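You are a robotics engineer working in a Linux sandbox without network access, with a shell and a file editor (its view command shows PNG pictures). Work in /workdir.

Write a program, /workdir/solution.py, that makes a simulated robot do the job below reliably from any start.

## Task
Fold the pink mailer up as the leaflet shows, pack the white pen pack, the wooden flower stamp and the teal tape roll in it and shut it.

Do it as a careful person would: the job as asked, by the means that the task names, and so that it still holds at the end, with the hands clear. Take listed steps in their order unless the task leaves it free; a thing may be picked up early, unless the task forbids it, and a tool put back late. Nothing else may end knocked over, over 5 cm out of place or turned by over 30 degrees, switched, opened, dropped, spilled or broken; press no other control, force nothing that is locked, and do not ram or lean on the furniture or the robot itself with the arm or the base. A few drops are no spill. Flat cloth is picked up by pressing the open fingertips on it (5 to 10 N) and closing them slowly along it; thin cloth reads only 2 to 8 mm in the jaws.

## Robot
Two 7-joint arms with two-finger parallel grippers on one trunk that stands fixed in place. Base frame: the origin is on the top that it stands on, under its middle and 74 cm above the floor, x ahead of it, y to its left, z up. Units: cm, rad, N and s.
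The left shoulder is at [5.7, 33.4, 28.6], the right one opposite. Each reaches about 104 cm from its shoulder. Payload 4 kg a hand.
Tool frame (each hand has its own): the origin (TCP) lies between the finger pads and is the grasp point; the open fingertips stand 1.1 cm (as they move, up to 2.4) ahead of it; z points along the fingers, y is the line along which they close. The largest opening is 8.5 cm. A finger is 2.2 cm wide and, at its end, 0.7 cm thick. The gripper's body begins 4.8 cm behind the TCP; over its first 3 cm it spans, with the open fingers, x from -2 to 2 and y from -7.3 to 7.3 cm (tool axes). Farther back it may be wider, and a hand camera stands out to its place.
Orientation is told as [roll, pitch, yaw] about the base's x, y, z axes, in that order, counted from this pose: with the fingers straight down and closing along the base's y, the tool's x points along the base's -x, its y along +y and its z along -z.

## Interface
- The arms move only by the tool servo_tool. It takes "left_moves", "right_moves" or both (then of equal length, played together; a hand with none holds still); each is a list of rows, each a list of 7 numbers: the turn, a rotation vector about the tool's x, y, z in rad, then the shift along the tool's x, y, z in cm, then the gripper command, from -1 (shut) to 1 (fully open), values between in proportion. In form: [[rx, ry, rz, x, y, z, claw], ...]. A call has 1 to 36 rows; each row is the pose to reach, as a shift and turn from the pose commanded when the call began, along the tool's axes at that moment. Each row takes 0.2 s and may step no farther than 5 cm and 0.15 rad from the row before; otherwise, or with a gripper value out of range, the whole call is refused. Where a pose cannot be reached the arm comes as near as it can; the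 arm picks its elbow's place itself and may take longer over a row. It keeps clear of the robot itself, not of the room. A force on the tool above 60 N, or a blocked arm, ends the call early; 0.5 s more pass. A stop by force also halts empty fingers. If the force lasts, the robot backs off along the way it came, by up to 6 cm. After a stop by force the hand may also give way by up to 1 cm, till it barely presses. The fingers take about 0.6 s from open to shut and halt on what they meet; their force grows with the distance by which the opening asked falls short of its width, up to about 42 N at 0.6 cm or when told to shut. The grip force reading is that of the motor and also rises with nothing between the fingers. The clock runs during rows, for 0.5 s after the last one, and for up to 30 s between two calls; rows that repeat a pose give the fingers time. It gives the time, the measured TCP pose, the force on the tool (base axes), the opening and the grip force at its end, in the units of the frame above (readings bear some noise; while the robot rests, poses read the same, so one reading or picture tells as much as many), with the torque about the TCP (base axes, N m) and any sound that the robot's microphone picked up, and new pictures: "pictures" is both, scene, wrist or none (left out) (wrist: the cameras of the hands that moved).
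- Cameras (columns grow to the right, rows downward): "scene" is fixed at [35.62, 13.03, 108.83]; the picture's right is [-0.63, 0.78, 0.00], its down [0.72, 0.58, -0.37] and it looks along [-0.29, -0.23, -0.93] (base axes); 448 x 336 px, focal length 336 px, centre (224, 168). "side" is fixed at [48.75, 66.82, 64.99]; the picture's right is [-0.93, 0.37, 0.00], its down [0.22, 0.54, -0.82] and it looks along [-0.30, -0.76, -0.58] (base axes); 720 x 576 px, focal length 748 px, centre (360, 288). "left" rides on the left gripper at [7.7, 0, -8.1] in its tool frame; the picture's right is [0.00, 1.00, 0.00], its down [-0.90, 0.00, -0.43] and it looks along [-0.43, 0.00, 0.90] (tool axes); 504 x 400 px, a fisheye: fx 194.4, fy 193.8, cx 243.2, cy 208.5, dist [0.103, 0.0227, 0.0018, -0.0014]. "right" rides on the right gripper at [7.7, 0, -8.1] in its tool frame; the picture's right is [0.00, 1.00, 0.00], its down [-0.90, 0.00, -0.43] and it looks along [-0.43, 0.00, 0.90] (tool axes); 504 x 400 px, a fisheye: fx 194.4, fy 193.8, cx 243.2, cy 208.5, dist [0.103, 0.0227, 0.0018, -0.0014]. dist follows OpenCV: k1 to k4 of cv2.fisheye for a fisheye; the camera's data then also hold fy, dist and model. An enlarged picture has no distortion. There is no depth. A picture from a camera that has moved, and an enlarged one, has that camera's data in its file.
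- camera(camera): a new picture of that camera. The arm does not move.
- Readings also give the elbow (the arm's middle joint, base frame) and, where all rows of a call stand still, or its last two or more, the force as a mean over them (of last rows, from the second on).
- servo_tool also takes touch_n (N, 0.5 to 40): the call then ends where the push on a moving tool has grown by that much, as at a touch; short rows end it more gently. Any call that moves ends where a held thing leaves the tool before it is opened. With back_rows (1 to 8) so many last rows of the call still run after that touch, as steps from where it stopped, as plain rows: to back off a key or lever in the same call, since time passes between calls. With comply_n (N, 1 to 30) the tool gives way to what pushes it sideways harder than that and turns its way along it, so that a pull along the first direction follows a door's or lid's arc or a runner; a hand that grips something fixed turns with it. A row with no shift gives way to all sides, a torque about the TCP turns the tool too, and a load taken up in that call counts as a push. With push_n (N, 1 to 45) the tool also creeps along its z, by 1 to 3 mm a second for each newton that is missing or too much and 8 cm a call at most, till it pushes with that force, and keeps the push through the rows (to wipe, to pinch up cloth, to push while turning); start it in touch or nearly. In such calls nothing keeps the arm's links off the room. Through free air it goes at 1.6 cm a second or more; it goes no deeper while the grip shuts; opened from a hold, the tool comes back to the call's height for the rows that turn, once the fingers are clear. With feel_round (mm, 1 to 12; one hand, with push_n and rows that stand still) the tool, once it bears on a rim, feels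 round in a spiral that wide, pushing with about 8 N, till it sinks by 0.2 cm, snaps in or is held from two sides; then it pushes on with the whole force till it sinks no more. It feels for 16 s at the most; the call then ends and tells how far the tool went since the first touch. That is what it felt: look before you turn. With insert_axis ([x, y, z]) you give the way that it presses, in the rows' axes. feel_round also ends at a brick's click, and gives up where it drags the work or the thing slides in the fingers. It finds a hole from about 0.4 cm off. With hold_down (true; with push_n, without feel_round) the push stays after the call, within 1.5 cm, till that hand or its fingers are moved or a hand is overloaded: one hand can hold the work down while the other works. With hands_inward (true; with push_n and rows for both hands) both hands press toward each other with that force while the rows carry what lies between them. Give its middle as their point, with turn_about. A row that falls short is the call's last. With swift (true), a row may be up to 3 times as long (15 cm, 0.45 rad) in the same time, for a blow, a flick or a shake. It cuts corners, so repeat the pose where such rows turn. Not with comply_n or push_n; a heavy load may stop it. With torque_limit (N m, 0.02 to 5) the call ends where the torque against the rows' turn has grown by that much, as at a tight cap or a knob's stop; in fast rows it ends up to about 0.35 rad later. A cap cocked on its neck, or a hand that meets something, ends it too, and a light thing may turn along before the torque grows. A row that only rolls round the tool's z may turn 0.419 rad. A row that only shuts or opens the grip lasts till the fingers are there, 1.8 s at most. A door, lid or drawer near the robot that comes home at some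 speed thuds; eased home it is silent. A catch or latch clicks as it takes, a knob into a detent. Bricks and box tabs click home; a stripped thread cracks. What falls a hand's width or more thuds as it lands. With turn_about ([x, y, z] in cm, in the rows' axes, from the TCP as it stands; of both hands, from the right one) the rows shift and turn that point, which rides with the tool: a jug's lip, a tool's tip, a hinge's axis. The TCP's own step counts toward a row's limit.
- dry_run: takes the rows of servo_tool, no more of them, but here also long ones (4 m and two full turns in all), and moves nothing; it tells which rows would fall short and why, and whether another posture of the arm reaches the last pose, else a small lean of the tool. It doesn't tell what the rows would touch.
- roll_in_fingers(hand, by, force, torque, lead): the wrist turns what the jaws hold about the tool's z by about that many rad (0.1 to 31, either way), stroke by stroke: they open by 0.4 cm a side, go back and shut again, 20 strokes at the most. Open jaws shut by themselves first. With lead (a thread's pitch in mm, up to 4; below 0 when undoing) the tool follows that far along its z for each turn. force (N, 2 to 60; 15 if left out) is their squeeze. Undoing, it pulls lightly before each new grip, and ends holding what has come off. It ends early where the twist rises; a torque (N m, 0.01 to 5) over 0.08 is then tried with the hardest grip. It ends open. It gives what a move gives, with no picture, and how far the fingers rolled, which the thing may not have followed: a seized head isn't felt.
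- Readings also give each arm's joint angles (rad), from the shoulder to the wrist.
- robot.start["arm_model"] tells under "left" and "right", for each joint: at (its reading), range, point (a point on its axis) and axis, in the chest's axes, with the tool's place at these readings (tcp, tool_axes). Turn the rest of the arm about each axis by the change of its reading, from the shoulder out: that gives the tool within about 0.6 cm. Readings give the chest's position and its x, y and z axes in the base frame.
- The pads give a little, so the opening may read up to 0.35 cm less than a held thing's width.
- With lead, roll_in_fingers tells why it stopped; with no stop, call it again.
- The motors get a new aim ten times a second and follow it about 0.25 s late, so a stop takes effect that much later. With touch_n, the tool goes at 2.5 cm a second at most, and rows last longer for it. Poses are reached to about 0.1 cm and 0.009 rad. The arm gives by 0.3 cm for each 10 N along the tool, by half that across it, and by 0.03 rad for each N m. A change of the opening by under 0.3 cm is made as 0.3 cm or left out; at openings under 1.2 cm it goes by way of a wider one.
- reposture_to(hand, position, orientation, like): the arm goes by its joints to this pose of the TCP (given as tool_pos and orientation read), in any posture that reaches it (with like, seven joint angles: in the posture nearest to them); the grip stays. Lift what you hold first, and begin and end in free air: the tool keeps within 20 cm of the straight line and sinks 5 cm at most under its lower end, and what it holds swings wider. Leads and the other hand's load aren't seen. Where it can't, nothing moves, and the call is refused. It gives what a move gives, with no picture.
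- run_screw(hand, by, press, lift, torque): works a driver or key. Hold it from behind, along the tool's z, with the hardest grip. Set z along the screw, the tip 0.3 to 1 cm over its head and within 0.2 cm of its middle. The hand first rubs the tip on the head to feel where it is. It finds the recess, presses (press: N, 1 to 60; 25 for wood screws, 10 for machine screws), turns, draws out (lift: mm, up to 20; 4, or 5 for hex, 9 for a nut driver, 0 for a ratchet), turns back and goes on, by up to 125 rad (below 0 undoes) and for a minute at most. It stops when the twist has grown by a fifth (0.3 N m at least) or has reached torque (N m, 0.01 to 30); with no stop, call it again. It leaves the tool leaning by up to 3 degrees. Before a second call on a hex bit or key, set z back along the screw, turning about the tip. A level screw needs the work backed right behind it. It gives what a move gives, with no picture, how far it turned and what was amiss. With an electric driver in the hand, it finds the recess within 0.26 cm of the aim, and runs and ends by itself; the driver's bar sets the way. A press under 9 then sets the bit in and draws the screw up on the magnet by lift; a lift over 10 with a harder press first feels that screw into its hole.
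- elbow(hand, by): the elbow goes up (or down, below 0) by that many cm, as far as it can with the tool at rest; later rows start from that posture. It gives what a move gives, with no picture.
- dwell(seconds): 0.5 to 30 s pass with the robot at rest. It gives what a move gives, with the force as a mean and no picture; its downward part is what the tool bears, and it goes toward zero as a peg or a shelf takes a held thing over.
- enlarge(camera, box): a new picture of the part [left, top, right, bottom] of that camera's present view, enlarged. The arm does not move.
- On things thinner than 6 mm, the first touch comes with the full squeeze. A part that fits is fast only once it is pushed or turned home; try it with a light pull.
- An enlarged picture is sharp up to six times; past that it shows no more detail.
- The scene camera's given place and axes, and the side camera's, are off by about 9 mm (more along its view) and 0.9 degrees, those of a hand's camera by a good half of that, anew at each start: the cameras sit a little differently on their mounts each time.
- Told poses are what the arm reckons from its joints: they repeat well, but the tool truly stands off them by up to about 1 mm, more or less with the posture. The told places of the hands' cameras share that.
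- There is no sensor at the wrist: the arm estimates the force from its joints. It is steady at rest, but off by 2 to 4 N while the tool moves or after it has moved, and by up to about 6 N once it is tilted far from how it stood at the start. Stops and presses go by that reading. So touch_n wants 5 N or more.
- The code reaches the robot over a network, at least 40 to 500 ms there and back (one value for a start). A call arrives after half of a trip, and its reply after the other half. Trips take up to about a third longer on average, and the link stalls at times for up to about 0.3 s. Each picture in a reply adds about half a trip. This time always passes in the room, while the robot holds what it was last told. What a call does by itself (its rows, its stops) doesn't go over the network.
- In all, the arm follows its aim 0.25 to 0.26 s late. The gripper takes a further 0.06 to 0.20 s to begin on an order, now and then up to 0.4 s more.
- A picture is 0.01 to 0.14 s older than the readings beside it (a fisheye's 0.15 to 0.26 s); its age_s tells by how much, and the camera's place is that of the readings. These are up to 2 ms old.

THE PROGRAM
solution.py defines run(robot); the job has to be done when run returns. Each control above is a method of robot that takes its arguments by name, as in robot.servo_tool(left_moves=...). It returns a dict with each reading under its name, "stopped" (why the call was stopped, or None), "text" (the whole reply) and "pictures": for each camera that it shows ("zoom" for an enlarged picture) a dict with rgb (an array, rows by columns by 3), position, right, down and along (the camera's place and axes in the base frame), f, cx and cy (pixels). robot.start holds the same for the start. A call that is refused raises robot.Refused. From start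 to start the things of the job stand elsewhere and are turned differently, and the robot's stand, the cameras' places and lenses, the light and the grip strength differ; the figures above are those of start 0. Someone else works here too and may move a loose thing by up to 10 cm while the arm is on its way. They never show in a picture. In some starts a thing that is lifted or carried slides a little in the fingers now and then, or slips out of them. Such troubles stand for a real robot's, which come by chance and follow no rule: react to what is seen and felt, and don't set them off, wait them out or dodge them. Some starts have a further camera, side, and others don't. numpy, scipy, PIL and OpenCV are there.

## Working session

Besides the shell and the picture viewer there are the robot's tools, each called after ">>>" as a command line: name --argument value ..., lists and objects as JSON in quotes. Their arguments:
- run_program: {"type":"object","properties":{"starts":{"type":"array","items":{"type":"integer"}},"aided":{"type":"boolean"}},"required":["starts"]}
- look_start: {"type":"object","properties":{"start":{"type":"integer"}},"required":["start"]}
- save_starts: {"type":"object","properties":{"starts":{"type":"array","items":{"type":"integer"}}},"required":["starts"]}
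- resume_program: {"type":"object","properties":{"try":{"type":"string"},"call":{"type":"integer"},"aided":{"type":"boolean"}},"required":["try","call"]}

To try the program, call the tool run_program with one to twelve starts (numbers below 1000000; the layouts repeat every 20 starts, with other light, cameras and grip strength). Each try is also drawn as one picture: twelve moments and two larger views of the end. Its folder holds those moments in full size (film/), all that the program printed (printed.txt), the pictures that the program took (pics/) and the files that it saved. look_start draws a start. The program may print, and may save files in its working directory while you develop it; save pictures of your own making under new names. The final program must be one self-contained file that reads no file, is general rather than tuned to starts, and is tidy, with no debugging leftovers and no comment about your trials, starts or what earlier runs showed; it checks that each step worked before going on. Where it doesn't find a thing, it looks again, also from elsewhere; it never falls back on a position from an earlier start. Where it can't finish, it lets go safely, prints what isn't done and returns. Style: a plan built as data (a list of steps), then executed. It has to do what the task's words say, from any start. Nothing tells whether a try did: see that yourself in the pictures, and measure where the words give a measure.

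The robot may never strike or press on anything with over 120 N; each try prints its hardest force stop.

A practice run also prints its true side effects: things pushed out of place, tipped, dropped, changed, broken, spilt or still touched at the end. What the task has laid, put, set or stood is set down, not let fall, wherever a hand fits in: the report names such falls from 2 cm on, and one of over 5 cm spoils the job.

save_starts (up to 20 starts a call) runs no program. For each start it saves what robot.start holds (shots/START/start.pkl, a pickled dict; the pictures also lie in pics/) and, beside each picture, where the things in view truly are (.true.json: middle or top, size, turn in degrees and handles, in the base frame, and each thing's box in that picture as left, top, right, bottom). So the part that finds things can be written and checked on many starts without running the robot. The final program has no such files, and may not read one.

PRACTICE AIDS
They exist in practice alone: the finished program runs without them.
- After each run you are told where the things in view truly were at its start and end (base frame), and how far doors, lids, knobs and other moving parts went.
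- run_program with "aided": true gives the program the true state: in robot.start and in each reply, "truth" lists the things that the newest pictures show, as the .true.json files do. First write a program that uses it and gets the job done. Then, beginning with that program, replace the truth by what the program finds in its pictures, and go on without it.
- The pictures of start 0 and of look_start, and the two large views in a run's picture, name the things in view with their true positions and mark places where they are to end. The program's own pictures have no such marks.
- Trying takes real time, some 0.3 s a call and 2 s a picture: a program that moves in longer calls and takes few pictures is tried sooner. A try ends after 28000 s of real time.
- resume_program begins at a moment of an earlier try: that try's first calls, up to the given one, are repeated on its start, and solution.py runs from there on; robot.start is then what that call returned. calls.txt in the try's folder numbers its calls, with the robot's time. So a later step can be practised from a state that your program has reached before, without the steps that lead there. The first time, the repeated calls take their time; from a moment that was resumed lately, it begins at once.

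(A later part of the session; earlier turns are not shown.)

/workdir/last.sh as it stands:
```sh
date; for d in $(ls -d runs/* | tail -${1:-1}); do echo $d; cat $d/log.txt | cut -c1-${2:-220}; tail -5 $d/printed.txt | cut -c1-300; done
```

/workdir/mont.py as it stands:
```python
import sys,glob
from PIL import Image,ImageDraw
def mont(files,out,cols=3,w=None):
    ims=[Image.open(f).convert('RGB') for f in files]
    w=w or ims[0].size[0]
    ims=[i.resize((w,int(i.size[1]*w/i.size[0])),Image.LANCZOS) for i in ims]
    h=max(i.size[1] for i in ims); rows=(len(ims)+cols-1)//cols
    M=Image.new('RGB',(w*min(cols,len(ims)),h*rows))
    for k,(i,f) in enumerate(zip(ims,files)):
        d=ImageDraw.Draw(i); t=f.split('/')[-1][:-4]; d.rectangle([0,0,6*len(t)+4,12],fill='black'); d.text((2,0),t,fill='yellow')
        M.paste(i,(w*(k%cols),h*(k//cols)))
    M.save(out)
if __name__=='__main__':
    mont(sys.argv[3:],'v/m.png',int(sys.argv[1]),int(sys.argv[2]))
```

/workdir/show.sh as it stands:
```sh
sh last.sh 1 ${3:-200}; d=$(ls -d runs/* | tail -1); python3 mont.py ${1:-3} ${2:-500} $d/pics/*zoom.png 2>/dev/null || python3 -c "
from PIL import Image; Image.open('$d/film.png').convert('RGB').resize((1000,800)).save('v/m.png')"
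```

>>> resume_program --try "036_start7" --call 79 --aided true

```text
start 7: the program ran to its end; ended at 244 s after 15 calls; force stops 0; side effects: mailer right inner is still touched; picture: runs/038_start7/film.png
truly, at the start (base frame, cm): pink mailer middle [22.4, -19.7, 0.2], turned 72.0 degrees; white pen pack middle [9.0, 14.7, 1.8], turned 95.0 degrees; pink mailer inside top [22.0, -19.5, 0.3], turned 72.0 degrees; wooden flower stamp middle [21.9, 14.0, 1.8], turned -175.0 degrees; teal tape roll middle [29.3, 18.2, 1.7], turned 95.0 degrees; pink mailer right inner wall middle [28.6, 0.2, 0.2], turned to 0.0 degrees (shut 90.0, open 0.0); pink mailer right wall top middle [27.5, -3.5, 0.2], turned to 0.0 degrees (shut 90.0, open 0.0); pink mailer front wall middle [30.7, -22.3, 0.2], turned to -0.0 degrees (shut 90.0, open 0.0); pink mailer right front ear middle [34.0, -11.5, 0.2], turned to -0.0 degrees (shut 90.0, open 0.0); pink mailer right outer wall middle [26.3, -7.3, 0.2], turned to -0.0 degrees (shut 90.0, open 0.0); pink mailer left front ear middle [27.2, -33.0, 0.2], turned to -0.0 degrees (shut 90.0, open 0.0); order board middle [17.0, 15.5, 0.5], turned 95.0 degrees; pink mailer right back ear middle [17.5, -6.3, 0.2], turned to 0.0 degrees (shut 90.0, open 0.0); pink mailer left outer wall middle [18.4, -32.1, 0.2], turned to -0.0 degrees (shut 90.0, open 0.0); pink mailer left wall top middle [17.2, -35.9, 0.2], turned to 0.0 degrees (shut 90.0, open 0.0)
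truly, at the end (base frame, cm): pink mailer middle [25.7, -19.7, 0.2], turned 73.0 degrees; white pen pack middle [9.0, 14.7, 1.8], turned 95.0 degrees; pink mailer inside top [25.3, -19.6, 0.3], turned 73.0 degrees; wooden flower stamp middle [21.9, 14.0, 1.8], turned -175.0 degrees; teal tape roll middle [29.3, 18.2, 1.7], turned 95.0 degrees; pink mailer right inner wall middle [28.7, -9.7, 7.7], turned to 67.8 degrees (shut 90.0, open 0.0); pink mailer front wall middle [32.8, -21.8, 3.0], turned to 51.3 degrees (shut 90.0, open 0.0); pink mailer left front ear middle [29.4, -32.6, 2.9], turned to 0.2 degrees (shut 90.0, open 0.0); pink mailer right wall top middle [29.7, -6.4, 6.2], turned to 42.2 degrees (shut 90.0, open 0.0); pink mailer right front ear middle [33.7, -12.4, 4.3], turned to 81.4 degrees (shut 90.0, open 0.0); pink mailer right outer wall middle [29.1, -8.6, 3.0], turned to 51.6 degrees (shut 90.0, open 0.0); pink mailer right back ear middle [25.0, -9.5, 4.0], turned to 77.7 degrees (shut 90.0, open 0.0); pink mailer right lid wing middle [21.7, -7.1, 12.1], turned to 0.2 degrees (shut 90.0, open 0.0); pink mailer lid middle [18.5, -17.5, 12.2], turned to 1.0 degrees (shut 90.0, open 0.0); pink mailer left outer wall middle [21.9, -32.1, 0.2], turned to 0.0 degrees (shut 90.0, open 0.0); pink mailer back wall middle [20.1, -18.0, 3.8], turned to 78.8 degrees (shut 90.0, open 0.0)
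truly, parts that move: pink mailer right inner wall turns from 90 (shut) to 0 (open) degrees: 0 at the start, 0 to 113.7 on the way, 67.8 at the end; pink mailer right wall top turns from 90 (shut) to 0 (open) degrees: 0 at the start, 0 to 80.5 on the way, 42.2 at the end; pink mailer front wall turns from 90 (shut) to 0 (open) degrees: -0 at the start, -0 to 89.3 on the way, 51.3 at the end; pink mailer right front ear turns from 90 (shut) to 0 (open) degrees: -0 at the start, -0 to 140.5 on the way, 81.4 at the end; pink mailer right outer wall turns from 90 (shut) to 0 (open) degrees: -0 at the start, -0.1 to 90.3 on the way, 51.6 at the end; pink mailer left front ear turns from 90 (shut) to 0 (open) degrees: -0 at the start, -0 to 0.2 on the way, 0.2 at the end; pink mailer right back ear turns from 90 (shut) to 0 (open) degrees: 0 at the start, -14.8 to 132.8 on the way, 77.7 at the end; pink mailer left outer wall turns from 90 (shut) to 0 (open) degrees: -0 at the start, -0 to 3 on the way, 0 at the end
```

```bash
cd /workdir && sh show.sh 1 700
```

```text
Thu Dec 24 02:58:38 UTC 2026
runs/038_start7
  place [ 28.   -20.3   79.76]
#80 220s L(8.2,-0.6,0.9|2.7) F(1,-0,3) d(-0.0,0.1,0|1) bw=78 fw=89 lbe=-15 rbe=91 rfe=90 riw=96 row=90 rwt=70
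#81 221s L(8.2,-0.6,0.7|2.7) F(1,-1,6) d(-0.0,0.1,0|0) rbe=93
#82 222s L(8.2,-0.6,0.6|2.7) F(2,-0,9) d(-0.1,0.1,0|0) riw=97
#83 223s L(8.2,-0.6,0.6|2.7) F(3,-0,14) d(-0.1,0.1,0|0) bw=79
#86 226s L(8.5,-0.6,0.6|2.2) F(2,-0,10) d(-0.1,0.1,0|0) rbe=91 riw=102
#87 227s L(8.8,-0.6,0.5|1.2) F(-1,-1,10) d(-0.1,0.1,0|1) rbe=90 riw=109 rwt=69
20.6
#88 230s L(8.9,-0.6,0.6|0.9) F(-0,1,3) d(-0.1,0.1,0|0) riw=112 rwt=68
21.5
#89 231s L(8.9,-0.6,0.5|0.9) F(3,2,20) d(-0.1,0.1,0|0) riw=114 rwt=66
#90 234s L(8.9,-0.6,0.7|1.3) F(-1,-1,2) d(-0.1,0.1,0|0) bw=80 rwt=64
#91 235s L(8.9,-0.5,1.0|3.0) F(-2,-0,-1) d(-0.0,0.1,0|1) fw=88 rbe=89 rfe=89 riw=107
#92 237s L(8.9,-0.5,9.0|3.0) F(-1,1,0) d(-0.0,0.1,0|1) rbe=79 rfe=85 riw=68 row=53 rwt=42 lbe-
#93 238s R(-6.0,-5.1,4.6|4.0) F(-0,-0,-0) d(0.2,2.4,-7|0) bw=79 fw=51 rbe=78 rfe=81 row=52
#94 244s L(8.9,-0.5,9.0|3.0) F(-1,1,1) R(-5.9,-5.1,4.6|4.0) F(-0,-0,-0) d(0.2,2.4,-7|0) 
real 69.6933856010437
```

```bash
cd /workdir; ls; cat src/a_core.py
```

```text
build.sh
e1.py
e2.py
fake.py
k1.py
last.sh
lib0.py
log.txt
main.py
mkstarts.py
mont.py
pics
rect.py
runs
shots
show.sh
solution.py
src
start0
t1.py
v
"""Fold the pink mailer, pack the pen pack, the stamp and the tape roll in it, and shut it.

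Lengths are in cm and angles in degrees. The mailer's own frame has its origin on the table under
the middle of its floor, u along the floor's long side, v toward the lid and z up.
"""
import re
from collections import namedtuple

import cv2
import numpy as np
from scipy import ndimage, optimize
from scipy.spatial.transform import Rotation

# ---------------------------------------------------------------- geometry

X, Y, Z = np.eye(3)
HANDS = ("left", "right")
DOWN = np.diag([-1.0, 1.0, -1.0])
FULL = 8.5
UPPER_ARM, FOREARM, WRIST = 42.1, 31.4, 31.0
MIRROR = {"left": -1, "right": 1}
SWIVEL = {"left": (-35, 55), "right": (0, 55)}
HOME = {"left": (32, 12, 22), "right": (44, -32, 20)}
BRISK = {"step": 8.0, "twist": 20.0, "swift": True}
Pose = namedtuple("Pose", "p R gap")


class Failed(Exception):
    """A step could not be done."""


def vec(*a):
    return np.array(a, float)


def unit(v):
    return np.asarray(v, float) / np.linalg.norm(v)


def sin(a):
    return np.sin(np.radians(a))


def cos(a):
    return np.cos(np.radians(a))


def wrap(a):
    return (a + 180) % 360 - 180


def azimuth(v):
    return np.degrees(np.arctan2(v[1], v[0]))


def turn(rotvec):
    """The rotation matrix of a rotation vector in degrees."""
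    return cv2.Rodrigues(np.radians(np.asarray(rotvec, float)))[0]


def tool(camera, lean_u=0.0, lean_v=0.0):
    """Tool axes with the camera toward that azimuth and the hand leaning toward +u and +v."""
    return turn(vec(-lean_v, lean_u, 0)) @ turn(Z * (camera + 180)) @ DOWN


def tool_angles(R):
    """The inverse of tool()."""
    up = -R[:, 2]
    lean = up[:2] * np.degrees(np.arccos(np.clip(up[2], -1, 1))) / max(np.hypot(*up[:2]), 1e-9)
    return vec(azimuth(turn(vec(lean[1], -lean[0], 0)) @ R[:, 0]), *lean)


def reach(gap):
    """How far the fingertips stand ahead of the TCP at this opening."""
    return float(np.interp(gap, [0, 2, 4, 6, 7.5, FULL], [2.4, 2.38, 2.2, 1.85, 1.45, 1.1]))


# ---------------------------------------------------------------- arms


class Arms:
    """Moves the hands through poses given in the base frame."""

    def __init__(self, robot):
        self.robot = robot
        self.last = robot.start
        self.aim = {hand: self.measured(hand) for hand in HANDS}
        chest = vec(*self.last["chest position"])
        self.shoulder = {"left": chest + vec(5.7, 33.4, 0), "right": chest + vec(5.7, -33.4, 0)}

    def call(self, name, **arguments):
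        reply = getattr(self.robot, name)(**arguments)
        if "left_tool_pos" in reply:
            self.last = reply
        return reply

    def measured(self, hand):
        R = Rotation.from_euler("xyz", self.last[hand + "_orientation"]).as_matrix() @ DOWN
        gap = float(np.clip(self.last[hand + "_gripper_width"], 0, FULL))
        return Pose(vec(*self.last[hand + "_tool_pos"]), R, gap)

    def force(self, hand):
        return vec(*self.last[hand + "_wrist_force"])

    def move(self, paths, step=4.0, twist=8.0, laden=False, **options):
        """Run each hand through its list of poses, in rows of at most that shift and turn.

        Returns why the move was cut short, or None.
        """
        rows = {hand: [] for hand in paths}
        now = dict(self.aim)
        for k in range(max(map(len, paths.values()))):
            goal = {hand: path[min(k, len(path) - 1)] for hand, path in paths.items()}
            spin = {h: Rotation.from_matrix(now[h].R.T @ goal[h].R).as_rotvec(degrees=True) for h in goal}
            need = max(max(np.linalg.norm(goal[h].p - now[h].p) / step, np.linalg.norm(spin[h]) / twist) for h in goal)
            for t in np.linspace(0, 1, max(int(np.ceil(need - 1e-6)), 1) + 1)[1:]:
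                for h, g in goal.items():
                    rows[h].append(Pose(now[h].p + t * (g.p - now[h].p), now[h].R @ turn(t * spin[h]), g.gap))
            now.update(goal)
        first, total = 0, max(map(len, rows.values()))
        while first < total:
            part = {hand: rows[hand][first:first + 36] for hand in rows}
            moves = {hand + "_moves": [self.row(self.aim[hand], pose) for pose in part[hand]] for hand in part}
            reply = self.call("servo_tool", **moves, **options)
            why = reply["stopped"] or ("out of reach" if "out of reach" in reply["text"] else None)
            for hand, poses in part.items():
                self.aim[hand] = poses[-1]
                if why or "push_n" in options:
                    self.aim[hand] = self.measured(hand)._replace(gap=poses[-1].gap)
            if why and not laden and "left the tool" in reply["text"]:
                done = first + int(re.search(r"row (\d+)", reply["text"]).group(1)) - 1
                return self.move({hand: rows[hand][done:] for hand in rows}, step, twist, **options)
            if why:
                return why
            first += 36
        return None

    @staticmethod
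    def row(start, pose):
        spin = Rotation.from_matrix(start.R.T @ pose.R).as_rotvec()
        return [*map(float, spin), *map(float, start.R.T @ (pose.p - start.p)), 2 * pose.gap / FULL - 1]

    def swivel(self, hand):
        """How far the elbow is swung outward from its highest place."""
        pose = self.aim[hand]
        n = unit(pose.p - WRIST * pose.R[:, 2] - self.shoulder[hand])
        up, elbow = unit(Z - n[2] * n), vec(*self.last[hand + "_elbow"]) - self.shoulder[hand]
        return MIRROR[hand] * azimuth((elbow @ up, elbow @ np.cross(n, up)))

    def posture(self, hand, pose, swivel):
        """The joint angles that reach the pose with the elbow swung outward by that much."""
        line = pose.p - WRIST * pose.R[:, 2] - self.shoulder[hand]
        d, n = np.linalg.norm(line), unit(line)
        up = turn(n * MIRROR[hand] * swivel) @ unit(Z - n[2] * n)
        along = np.clip((UPPER_ARM ** 2 + d ** 2 - FOREARM ** 2) / (2 * UPPER_ARM * d), -1, 1)
        upper = along * n + np.sqrt(1 - along ** 2) * up
        R, joints = np.eye(3), []
        for link in (upper, unit(line - UPPER_ARM * upper), pose.R[:, 2]):
            local = R.T @ link
            spin, bend = azimuth(local), np.degrees(np.arccos(np.clip(local[2], -1, 1)))
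            joints += [-MIRROR[hand] * spin, bend]
            R = R @ turn(Z * spin) @ turn(Y * bend)
        return vec(-joints[0], *joints[1:], -MIRROR[hand] * azimuth(-R.T @ pose.R[:, 0]))

    def travel(self, hand, goal, height=0.0):
        """Take a hand through free air: up to that height, across, and down to the goal.

        A turn of the wrist that would swing the elbow too far is made by the joints, at the hand's home.
        """
        start, end = (q._replace(p=vec(*q.p[:2], max(q.p[2], height))) for q in (self.aim[hand], goal))
        low, high = SWIVEL[hand]
        roll = self.posture(hand, end, 0)[6] - self.posture(hand, start, 0)[6]
        if abs(roll) > 120 or abs(roll) > 35 and not low < self.swivel(hand) + 0.42 * roll < high:
            self.go_home(hand, goal.R, height)
            start = self.aim[hand]._replace(p=vec(*HOME[hand][:2], max(HOME[hand][2], height)))
        return self.move({hand: [start, end, goal]}, **BRISK)

    def go_home(self, hand, R=None, height=0.0):
        """Take a hand out of the way, and give it these tool axes there."""
        now = self.aim[hand]
        home = now._replace(p=vec(*HOME[hand][:2], max(HOME[hand][2], height)))
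        self.move({hand: [now._replace(p=vec(*now.p[:2], max(now.p[2], height))), home]}, **BRISK)
        if R is not None:
            self.aim[hand] = home._replace(R=R)
            joints = self.posture(hand, self.aim[hand], np.mean(SWIVEL[hand]))
            self.call("reposture_to", hand=hand, position=home.p.tolist(), like=np.radians(joints).tolist(),
                      orientation=Rotation.from_matrix(R @ DOWN).as_euler("xyz").tolist())

    def wait(self, seconds):
        self.call("dwell", seconds=seconds)
```

```bash
cd /workdir; cat src/m_job.py; cat src/z_dev.py; cat src/zz_run.py; cat main.py; cat show.sh last.sh build.sh
```

```text
# ---------------------------------------------------------------- the job

OTHER = {"left": "right", "right": "left"}
NAIL = vec(-1.1, 0, 0)


def polar(hinge, outward, angle, radius, behind=0.0):
    """A point on a panel folded by that angle, that far from its hinge and behind its middle plane."""
    return (hinge + outward * (radius * cos(angle) + behind * sin(angle))
            + Z * (radius * sin(angle) - behind * cos(angle)))


class Job:
    def __init__(self, robot):
        self.arms = Arms(robot)
        self.place = None

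    def at(self, point, R, gap=0.0, spot=(0, 0, 0), place=None):
        """The pose that puts a spot of the hand, counted from between its fingertips, on a point of the mailer."""
        x, y, yaw = self.place if place is None else place
        M = turn(Z * yaw)
        return Pose(vec(x, y, 0) + M @ (vec(*point) - R @ (vec(*spot) + Z * reach(gap))), M @ R, gap)

    def where(self, hand, spot=(0, 0, 0)):
        q = self.arms.measured(hand)
        return turn(-Z * self.place[2]) @ (q.p + q.R @ (vec(*spot) + Z * reach(q.gap)) - vec(*self.place[:2], 0))

    def go(self, hand, *poses, **options):
        return self.arms.move({hand: list(poses)}, **options)

    def rise(self, hand, by, gap=None):
        q = self.arms.aim[hand]
        self.go(hand, Pose(q.p + Z * by, q.R, q.gap if gap is None else gap))

    def locate(self):
        if 'pink mailer' not in Dev.fresh: self.arms.call('camera', camera='side')
        self.place = Dev.box(); log('  place', self.place)

    def press(self, u, v, R, depth=0.6, place=None, gap=FULL):
        """The pose at which the open fingertips bear on the flat card there."""
        low = 1.1 * abs(R[2, 0]) + (gap / 2 + 0.7) * abs(R[2, 1])
        return self.at((u, v, 0.3 + low - depth), R, gap, place=place)

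    def hold(self, hand, u, v, R, force=25, gap=FULL):
        self.go(hand, *[self.press(u, v, R, d, gap=gap) for d in (-2, -0.4, 0.1, 0.4)])
        q = self.arms.aim[hand]
        self.go(hand, *[q] * 4, push_n=force, hold_down=True, insert_axis=list(map(float, -q.R[2])))

    def pry(self, hand, hinge, outward, length, R, top=48, spot=NAIL):
        """Raise a flat panel by its free edge: the fingertip presses on the edge and follows its arc."""
        on = lambda a, r, dz=0.0: self.at(polar(hinge, outward, a, r, 0.15) + Z * dz, R, 0, spot)
        self.go(hand, on(0, length + .8, 3), on(0, length + .8, 0.6), on(0, length + .8, -.05), on(0, length + .4, -.05))
        free = self.arms.force(hand)
        r = length - 0.6
        for _ in range(4):
            self.go(hand, on(0, r, -.05), step=0.3)
            push = (self.arms.force(hand) - free) @ turn(Z * self.place[2]) @ outward
            if push > 11:
                break
            r -= min(0.45, (14 - push) / 18)
        edge = (self.where(hand, spot) - hinge) @ outward
        lead = outward * (edge - r)
        self.go(hand, *[self.at(polar(hinge, outward, a, edge - 0.3 * sin(a), 0.15) - lead * cos(a), R, 0, spot)
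                        for a in (1, 3, 6, 10, 15, 20, 26, 33, 40, top)])

    def start_front(self):
        hinge, R, Rh = vec(3, -5.15, 0.15), tool(270), tool(270, 0, 12)
        self.arms.travel("left", self.press(-1.5, 0, Rh, -3), 16)
        self.arms.travel("right", self.at(polar(hinge, -Y, 0, 8.1) + 4 * Z, R, 0, NAIL), 14)
        self.hold("left", -1.5, 0, Rh, 32)
        self.locate()
        self.pry("right", hinge, -Y, 7.25, R)
        self.go("right", self.at(polar(hinge, -Y, 35, 10), R, 0, NAIL))

    def grip_front(self, tilt=0.0, wall=55.0, place=None, gap=0.0):
        hinge = polar(vec(3.5, 5.15, 0.15), -Y, tilt, 10.3)
        return self.at(polar(hinge, -Y, wall, 4.2), tool(0, 0, wall - 90), gap, place=place)

    def take_front(self):
        R = tool(0, 0, -35)
        low = lambda v, z: self.at((3.5, v, z), R, 4.5, (0, 2.25, 0))
        self.arms.travel("right", low(-15, 2.5))
        self.go("right", low(-13.8, 0.75), low(-12.5, 0.75), low(-11.5, 0.8), self.grip_front(gap=4.5), step=1.5)
        self.go("right", self.grip_front())
        self.release("left")
        self.go("left", *[self.at(p, tool(270, 0, 12), FULL) for p in ((2, 3.5, 8), (12, 3.5, 14))])
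        self.arms.go_home("left", tool(165))

    def slide(self, hand, goal, grip):
        goal = vec(*goal)
        n = 6 + int(np.linalg.norm((goal - self.place) * (1, 1, 0.25)))
        way = [self.place + sin(a) ** 2 * (goal - self.place) for a in np.linspace(0, 90, n)]
        self.go(hand, *[grip(place=p) for p in way[1:]])
        self.place = goal

    def crease_back(self):
        R = tool(90)
        self.slide("right", (31, -19, 75), self.grip_front)
        self.arms.travel("left", self.at((10, 8, 14), R, FULL))
        self.hold("left", 3, 10, R, 20)
        self.go("right", *[self.grip_front(t, 55 + t / 5) for t in range(5, 81, 5)])
        self.arms.wait(2)
        self.release("left")
        self.go("left", self.at((3, 14, 22), R), self.at((-2, 28, 22), R))
        self.go("right", *[self.grip_front(t, 55 + t / 5) for t in (*range(70, 0, -10), 3, 0)])
        self.slide("right", (24, -19, 68), self.grip_front)
        self.go("right", self.grip_front(gap=4.5))
        q = self.arms.aim["right"]
        self.go("right", q._replace(p=q.p - 6 * q.R[:, 2]))
        self.locate()

    def back_wall(self):
        Rh = tool(270, 0, -46)
        self.arms.travel("right", self.press(1, -3.4, Rh, -5), 8)
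        self.hold("right", 1, -3.4, Rh)
        self.locate()
        on = lambda a, r, lean=0, u=0: self.at(polar(vec(u, 5.15, 0.15), Y, a, r, 0.15), tool(90, 0, lean), 0, NAIL)
        self.go("left", on(50, 27, 0, -4), on(30, 25.5, 0, -4), on(30, 22, 0, -4),
                on(42, 22.5, 0, -4), on(55, 22, 0, -4), on(65, 21, 5, -3), on(80, 20, 15, -2))
        self.go("left", on(88, 18, 20, -1), on(92, 14, 25), on(95, 10, 30), on(100, 6.0, 30), step=2)
        self.go("left", *[on(a, 6.0, 30) for a in (115, 130, 140, 146, 150, 153, 155)])
        zoom(self)
        self.arms.wait(6)
        self.go("left", on(130, 6.0, 30), on(100, 6.0, 30), on(65, 7, 30), on(65, 8, 25, 19), on(75, 16, 0, 22))
        self.release("right")
        self.go("right", self.at((-2, -14, 8), Rh, FULL))
        self.locate()

    def release(self, hand, by=2.5):
        self.rise(hand, by)
        self.arms.aim[hand] = self.arms.measured(hand)._replace(gap=self.arms.aim[hand].gap)

    def pinch(self, s, gap=0.0, lift=0.0, pitch=0.0, wall=89.5, place=None, r=4.3):
        """The pose of the hand that holds the upright front wall while the end s is folded."""
        pivot, M = vec(-9.33 * s, 0, 0), turn(-Y * s * pitch)
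        point = polar(vec(-6.2 * s, -5.15, 0.15), -Y, wall, r) + lift * Z
        return self.at(pivot + M @ (point - pivot), M @ turn(X * (90 - wall)) @ tool(90 - 90 * s, 0 if s > 0 else -6 * s), gap, place=place)

    def front_wall(self):
        self.arms.go_home("left", tool(350))
        self.arms.travel("right", self.pinch(1, 3.2, wall=32, r=9, lift=-0.5), 10)
        self.go("right", self.pinch(1, 3.2, wall=32, r=4.3))
        self.go("right", self.pinch(1, 0, wall=32, r=4.3))
        self.slide("right", BENCH[1], lambda place: self.pinch(1, wall=32, place=place))
        self.go("right", *[self.pinch(1, wall=a) for a in (35, 40, 50, 60, 70, 80, 86, 89.5)])

    def nudge_lid(self, s):
        hand, R = WORKER[s], tool(270, 30 * s, 6)
        self.go(hand, self.at((17 * s, 0, 8), R), self.at((13 * s, 1, 18.5), R), self.at((13 * s, 11, 18.5), R), self.at((8 * s, 11, 14), R))
        self.go(hand, self.at((7.5 * s, 5.3, 14), R), step=1.2)
        self.go(hand, self.at((7.5 * s, 7, 14), R), step=0.4)
        self.go(hand, self.at((7.5 * s, 9, 14), R), self.at((13 * s, 9, 18.5), R), self.at((13 * s, 0, 18.5), R))

    def take_wall(self, s):
        hand = OTHER[WORKER[s]]
        self.arms.travel(hand, self.pinch(s, 5, 6), 14)
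        self.locate()
        self.go(hand, self.pinch(s, 5, 5), self.pinch(s, 5))
        self.go(hand, self.pinch(s))

    def ear(self, s, side, top=143):
        """side: -1 for the front wall's ear, 1 for the back wall's."""
        hand, R = WORKER[s], tool(270, 48 * s, 0)

        def on(a, w, z=1.7):
            along, ahead = vec(s * cos(a), -side * sin(a), 0), vec(-s * sin(a), -side * cos(a), 0)
            return self.at(vec(9 * s, 5.15 * side, z) + w * along - ahead * (0.15 + 1.1 * abs(cos(a))), R, 0, (0, 0.75 * s, 0))

        self.arms.travel(hand, self.at((17 * s, 0, 3), R), 0 if abs(self.where(hand)[2]) < 5 else 14)
        arc = [(-15, 4.1), (5, 3.9), (25, 3.7), (45, 3.4), (70, 3.2), (90, 3.2), (105, 3.6), (120, 4.1), (132, 4.4), (top, 4.5)]
        self.go(hand, on(-22, 7), on(-33, 4.3), *[on(*p) for p in arc])
        self.arms.wait(4)
        self.go(hand, *[on(*p) for p in arc[:3:-1]], self.at((14 * s, 2 * side, 2), R))

    def side_wall(self, s):
        hand, holder, out = WORKER[s], OTHER[WORKER[s]], X * s
        hinge = vec(9.33 * s, -0.5, 0.15)

        def under(outer, bend, lean, r=5.3, behind=0.15, gap=0.0):
            corner = polar(polar(hinge, out, outer, 7.3), out, outer + bend / 2, 0.68)
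            return self.at(polar(corner, out, outer + bend, r, behind), tool(270, lean * s), gap, (0, s * (gap / 2 + 0.7), 0))

        def astride(lean, gap, back=0.0, z=3.0):
            return self.at((s * (9.45 + back), -0.5, z), tool(270, lean * s), gap, (0, -s * gap / 2, 0))

        self.go(hand, under(12, 0, 40, 10))
        self.go(holder, self.pinch(s, pitch=5), self.pinch(s, pitch=11))
        self.go(hand, under(14, 0, 40))
        self.go(holder, self.pinch(s, pitch=5), self.pinch(s, lift=-0.1))
        self.go(hand, under(25, 15, 42), under(45, 28, 45), *[under(60, 42, 48, gap=g) for g in (0, 2, 4, 6, 7.3, 7.3)])
        self.go(hand, astride(48, 7.3, 4, 6), astride(48, 7.3, 1.5, 4.7), astride(48, 7.3))
        for lean, gap, z in ((38, 6.3, 3), (28, 5.1, 3), (18, 3.8, 3), (9, 2.9, 2.6)):
            self.go(hand, astride(lean, gap, 0, z))
        self.go(hand, astride(2, 2.6, 0, 2.2), astride(0, 2.6, 0, 1.2))
        self.go(hand, astride(0, 1.9, 0, 1.2))
        self.go(hand, astride(0, 1.1, 0, 1.2)._replace(gap=0))
        self.go(hand, self.arms.aim[hand]._replace(gap=3))
        self.rise(hand, 8)
        R = tool(270, -3 * s, 0)
        self.go(hand, *[self.at((8.35 * s, -0.8, z), R) for z in (9.5, 9.5, 9.5, 8.2, 7.8, 7.5, 7.2, 7.0, 6.8, 6.6)])
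        self.go(hand, self.at((8.35 * s, -0.8, 10), R), self.at((20 * s, -6, 14), R))

    def swap(self):
        self.arms.go_home("left")
        self.slide("right", BENCH[-1], lambda place: self.pinch(1, place=place))
        self.go("right", self.pinch(1, 4))
        self.rise("right", 7)
        self.arms.go_home("right", tool(10, 5, -30))
        self.take_wall(-1)


WORKER = {1: "left", -1: "right"}
BENCH = {1: (28, -20, 80), -1: (28, -8, 100)}


# ================================================================ DEV ONLY
import time as _time, traceback as _tb
np.set_printoptions(suppress=True, precision=2, linewidth=220)
_log = open('log.txt', 'w')
def log(*a): print(*a, file=_log, flush=True)
class Dev:
    T = {}; fresh = {}; n = 0; job = None; verbose = True; tag = ''
    @classmethod
    def upd(c, r):
        t = r.get('truth')
        if t:
            if isinstance(t, dict): t = t['things']
            c.fresh = {th['name']: th for th in t}; c.T.update(c.fresh)
    @classmethod
    def box(c):
        m = c.T['pink mailer']; a = m['yaw']; est = []
        for k, off in (('front wall', 180), ('back wall', 0)):
            if 'pink mailer ' + k in c.fresh:
                a2 = azimuth(c.fresh['pink mailer ' + k]['axis']); est.append((a2 - a + 90) % 180 - 90)
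        if est: a += .6 * np.mean(est)
        return vec(*m['centre'][:2], a)
    @classmethod
    def angles(c):
        return ' '.join(f"{''.join(w[0] for w in k.split()[2:])}={v['now']:.0f}" for k, v in sorted(c.fresh.items()) if 'now' in v and abs(v['now']) > 1.5)
_call = Arms.call
def _dev_call(self, name, **kw):
    Dev.n += 1; r = _call(self, name, **kw); Dev.upd(r)
    j = Dev.job
    if name == 'reposture_to': log(f"#{Dev.n} {r['time_s']:.0f}s rep", kw['hand'], np.abs(vec(*r[kw['hand'] + '_joint angles']) - kw['like']).max().round(2), r['stopped'] or '')
    if name in ('servo_tool', 'dwell') and j is not None and j.place is not None and (Dev.verbose and not Dev.quiet or r['stopped'] or 'out of reach' in r['text']):
        s = f"#{Dev.n} {r['time_s']:.0f}s"
        for h in HANDS:
            if h + '_moves' in kw or name == 'dwell':
                q = self.measured(h); M = turn(Z * j.place[2]); p = M.T @ (q.p + reach(q.gap) * q.R[:, 2] - vec(*j.place[:2], 0)); F = M.T @ self.force(h)
                s += f" {h[0].upper()}({p[0]:.1f},{p[1]:.1f},{p[2]:.1f}|{q.gap:.1f}) F({F[0]:.0f},{F[1]:.0f},{F[2]:.0f})"
        if 'pink mailer' in Dev.fresh:
            d = Dev.box() - j.place; d[:2] = (turn(Z * j.place[2]).T @ vec(*d[:2], 0))[:2]
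            s += f" d({d[0]:.1f},{d[1]:.1f},{d[2]:.0f}|{Dev.T['pink mailer']['tilt']})"
            a = Dev.angles().split(); old = getattr(Dev, 'old', []); Dev.old = a
            s += ' ' + ' '.join([x for x in a if x not in old] + [x.split('=')[0] + '-' for x in old if x.split('=')[0] not in [y.split('=')[0] for y in a]])
        ex = [l for l in r['text'].split('\n') if not l.startswith(('stops so far', 'left_', 'right_', 'time_s', 'chest', 'left joints', 'right joints'))]
        if ex: s += ' >> ' + ' | '.join(ex)[:130]
        log(s)
    return r
Arms.call = _dev_call
def snap(job, cam='side'):
    if cam in job.arms.robot.start.get('pictures', {}) or True:
        try: job.arms.call('camera', camera=cam)
        except Exception as e: log('snap', e)
def zoom(job, cam='side', half=20, z=6):
    try:
        c = Dev.cams.get(cam) or job.arms.call('camera', camera=cam)['pictures'][cam]; Dev.cams[cam] = c
        d = vec(*job.place[:2], z) - c['position']; k = c['f'] / (d @ c['along']); x, y = c['cx'] + k * (d @ c['right']), c['cy'] + k * (d @ c['down'])
        H, W = c['rgb'].shape[:2]
        job.arms.call('enlarge', camera=cam, box=[int(max(0, x - k * half)), int(max(0, y - k * half * .8)), int(min(W, x + k * half)), int(min(H, y + k * half * .8))])
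    except Exception as e: log('zoom', e)
Dev.cams = {}
def which(robot):
    c = robot.start.get('pictures', {}).get('scene')
    if c is None: c = robot.camera(camera='scene')['pictures']['scene']; Dev.n += 1
    return STARTS.get((round(float(c['f']), 1), round(float(c['position'][0]), 1)), -1)
_move = Arms.move
def _dev_move(self, paths, *a, **k):
    why = _move(self, paths, *a, **k)
    if why and Dev.strict and 'touch_n' not in k: raise Failed(why)
    return why
Arms.move = _dev_move; Dev.strict = True
Dev.quiet = False
def _quiet(f):
    def g(*a, **k):
        old = Dev.quiet; Dev.quiet = True
        try: return f(*a, **k)
        finally: Dev.quiet = old
    return g
Arms.travel = _quiet(Arms.travel)
def swivel(arms, h):
    q = arms.measured(h); n = unit(q.p - WRIST * q.R[:, 2] - arms.shoulder[h]); up = unit(Z - n[2] * n); e = vec(*arms.last[h + '_elbow']) - arms.shoulder[h]
    return round(np.degrees(np.arctan2(e @ np.cross(n, up), e @ up)))
def dev_project(c, P):
    d = P - c['position']; x, y, z = d @ c['right'], d @ c['down'], d @ c['along']
    if c.get('model') == 'fisheye':
        r = np.hypot(x, y) + 1e-9; t = np.arctan2(r, z); k = c['dist']; td = t * (1 + k[0] * t**2 + k[1] * t**4 + k[2] * t**6 + k[3] * t**8)
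        return np.stack([c['cx'] + c['f'] * td * x / r, c['cy'] + c['fy'] * td * y / r], -1)
    return np.stack([c['cx'] + c['f'] * x / z, c['cy'] + c['f'] * y / z], -1)
def peek(job, cam, point, half=6):
    try:
        c = Dev.cams.get(cam) or job.arms.call('camera', camera=cam)['pictures'][cam]
        if cam not in HANDS: Dev.cams[cam] = c
        P = vec(*job.place[:2], 0) + turn(Z * job.place[2]) @ vec(*point)
        x, y = dev_project(c, P); k = c['f'] / np.linalg.norm(P - c['position']) * half; H, W = c['rgb'].shape[:2]
        x, y = np.clip(x, k, W - k), np.clip(y, .8 * k, H - .8 * k)
        job.arms.call('enlarge', camera=cam, box=[int(x - k), int(y - .8 * k), int(x + k), int(y + .8 * k)])
    except Exception as e: log('peek', e)
def run(robot):
    Dev.upd(robot.start); t0 = _time.time()
    j = Job(robot); Dev.job = j; Dev.n = N0
    try:
        j.locate()
        main(j)
    except Exception as e: log(repr(e), [(f.name, f.lineno) for f in _tb.extract_tb(e.__traceback__)][1:4])
    log('real', _time.time() - t0)
N0 = 79
def main(j):
    s=1; hand='left'
    def astride(lean, gap, back=0.0, z=3.0):
        return j.at((s * (9.45 + back), -0.5, z), tool(270, lean * s), gap, (0, -s * gap / 2, 0))
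    for z in (0.8, 0.5, 0.2, -0.1):
        j.go(hand, astride(0, 2.6, 0, z))
    peek(j,'right',(7.5,0,3),8)
    j.go(hand, astride(0, 1.9, 0, 0.1))
    j.go(hand, astride(0, 1.1, 0, 0.1)._replace(gap=0)); log(j.arms.last['left_grip_force'])
    j.go(hand, astride(0, 1.1, 0, 0.1)._replace(gap=0.9)); log(j.arms.last['left_grip_force'])
    j.go(hand, astride(0, 1.1, 0, -0.4)._replace(gap=0.9))
    j.go(hand, astride(0, 1.1, 0, -0.4)._replace(gap=1.25))
    j.go(hand, astride(0, 1.1, 0, 0.9)._replace(gap=3))
    j.rise(hand, 8)
    j.go("right", j.arms.aim['right']._replace(gap=4))
    j.arms.wait(5)
sh last.sh 1 ${3:-200}; d=$(ls -d runs/* | tail -1); python3 mont.py ${1:-3} ${2:-500} $d/pics/*zoom.png 2>/dev/null || python3 -c "
from PIL import Image; Image.open('$d/film.png').convert('RGB').resize((1000,800)).save('v/m.png')"
date; for d in $(ls -d runs/* | tail -${1:-1}); do echo $d; cat $d/log.txt | cut -c1-${2:-220}; tail -5 $d/printed.txt | cut -c1-300; done
cat src/a_core.py $(ls src/[b-y]_*.py) src/z_dev.py src/zz_run.py main.py > solution.py && python3 -c "import ast;ast.parse(open('solution.py').read())"
```

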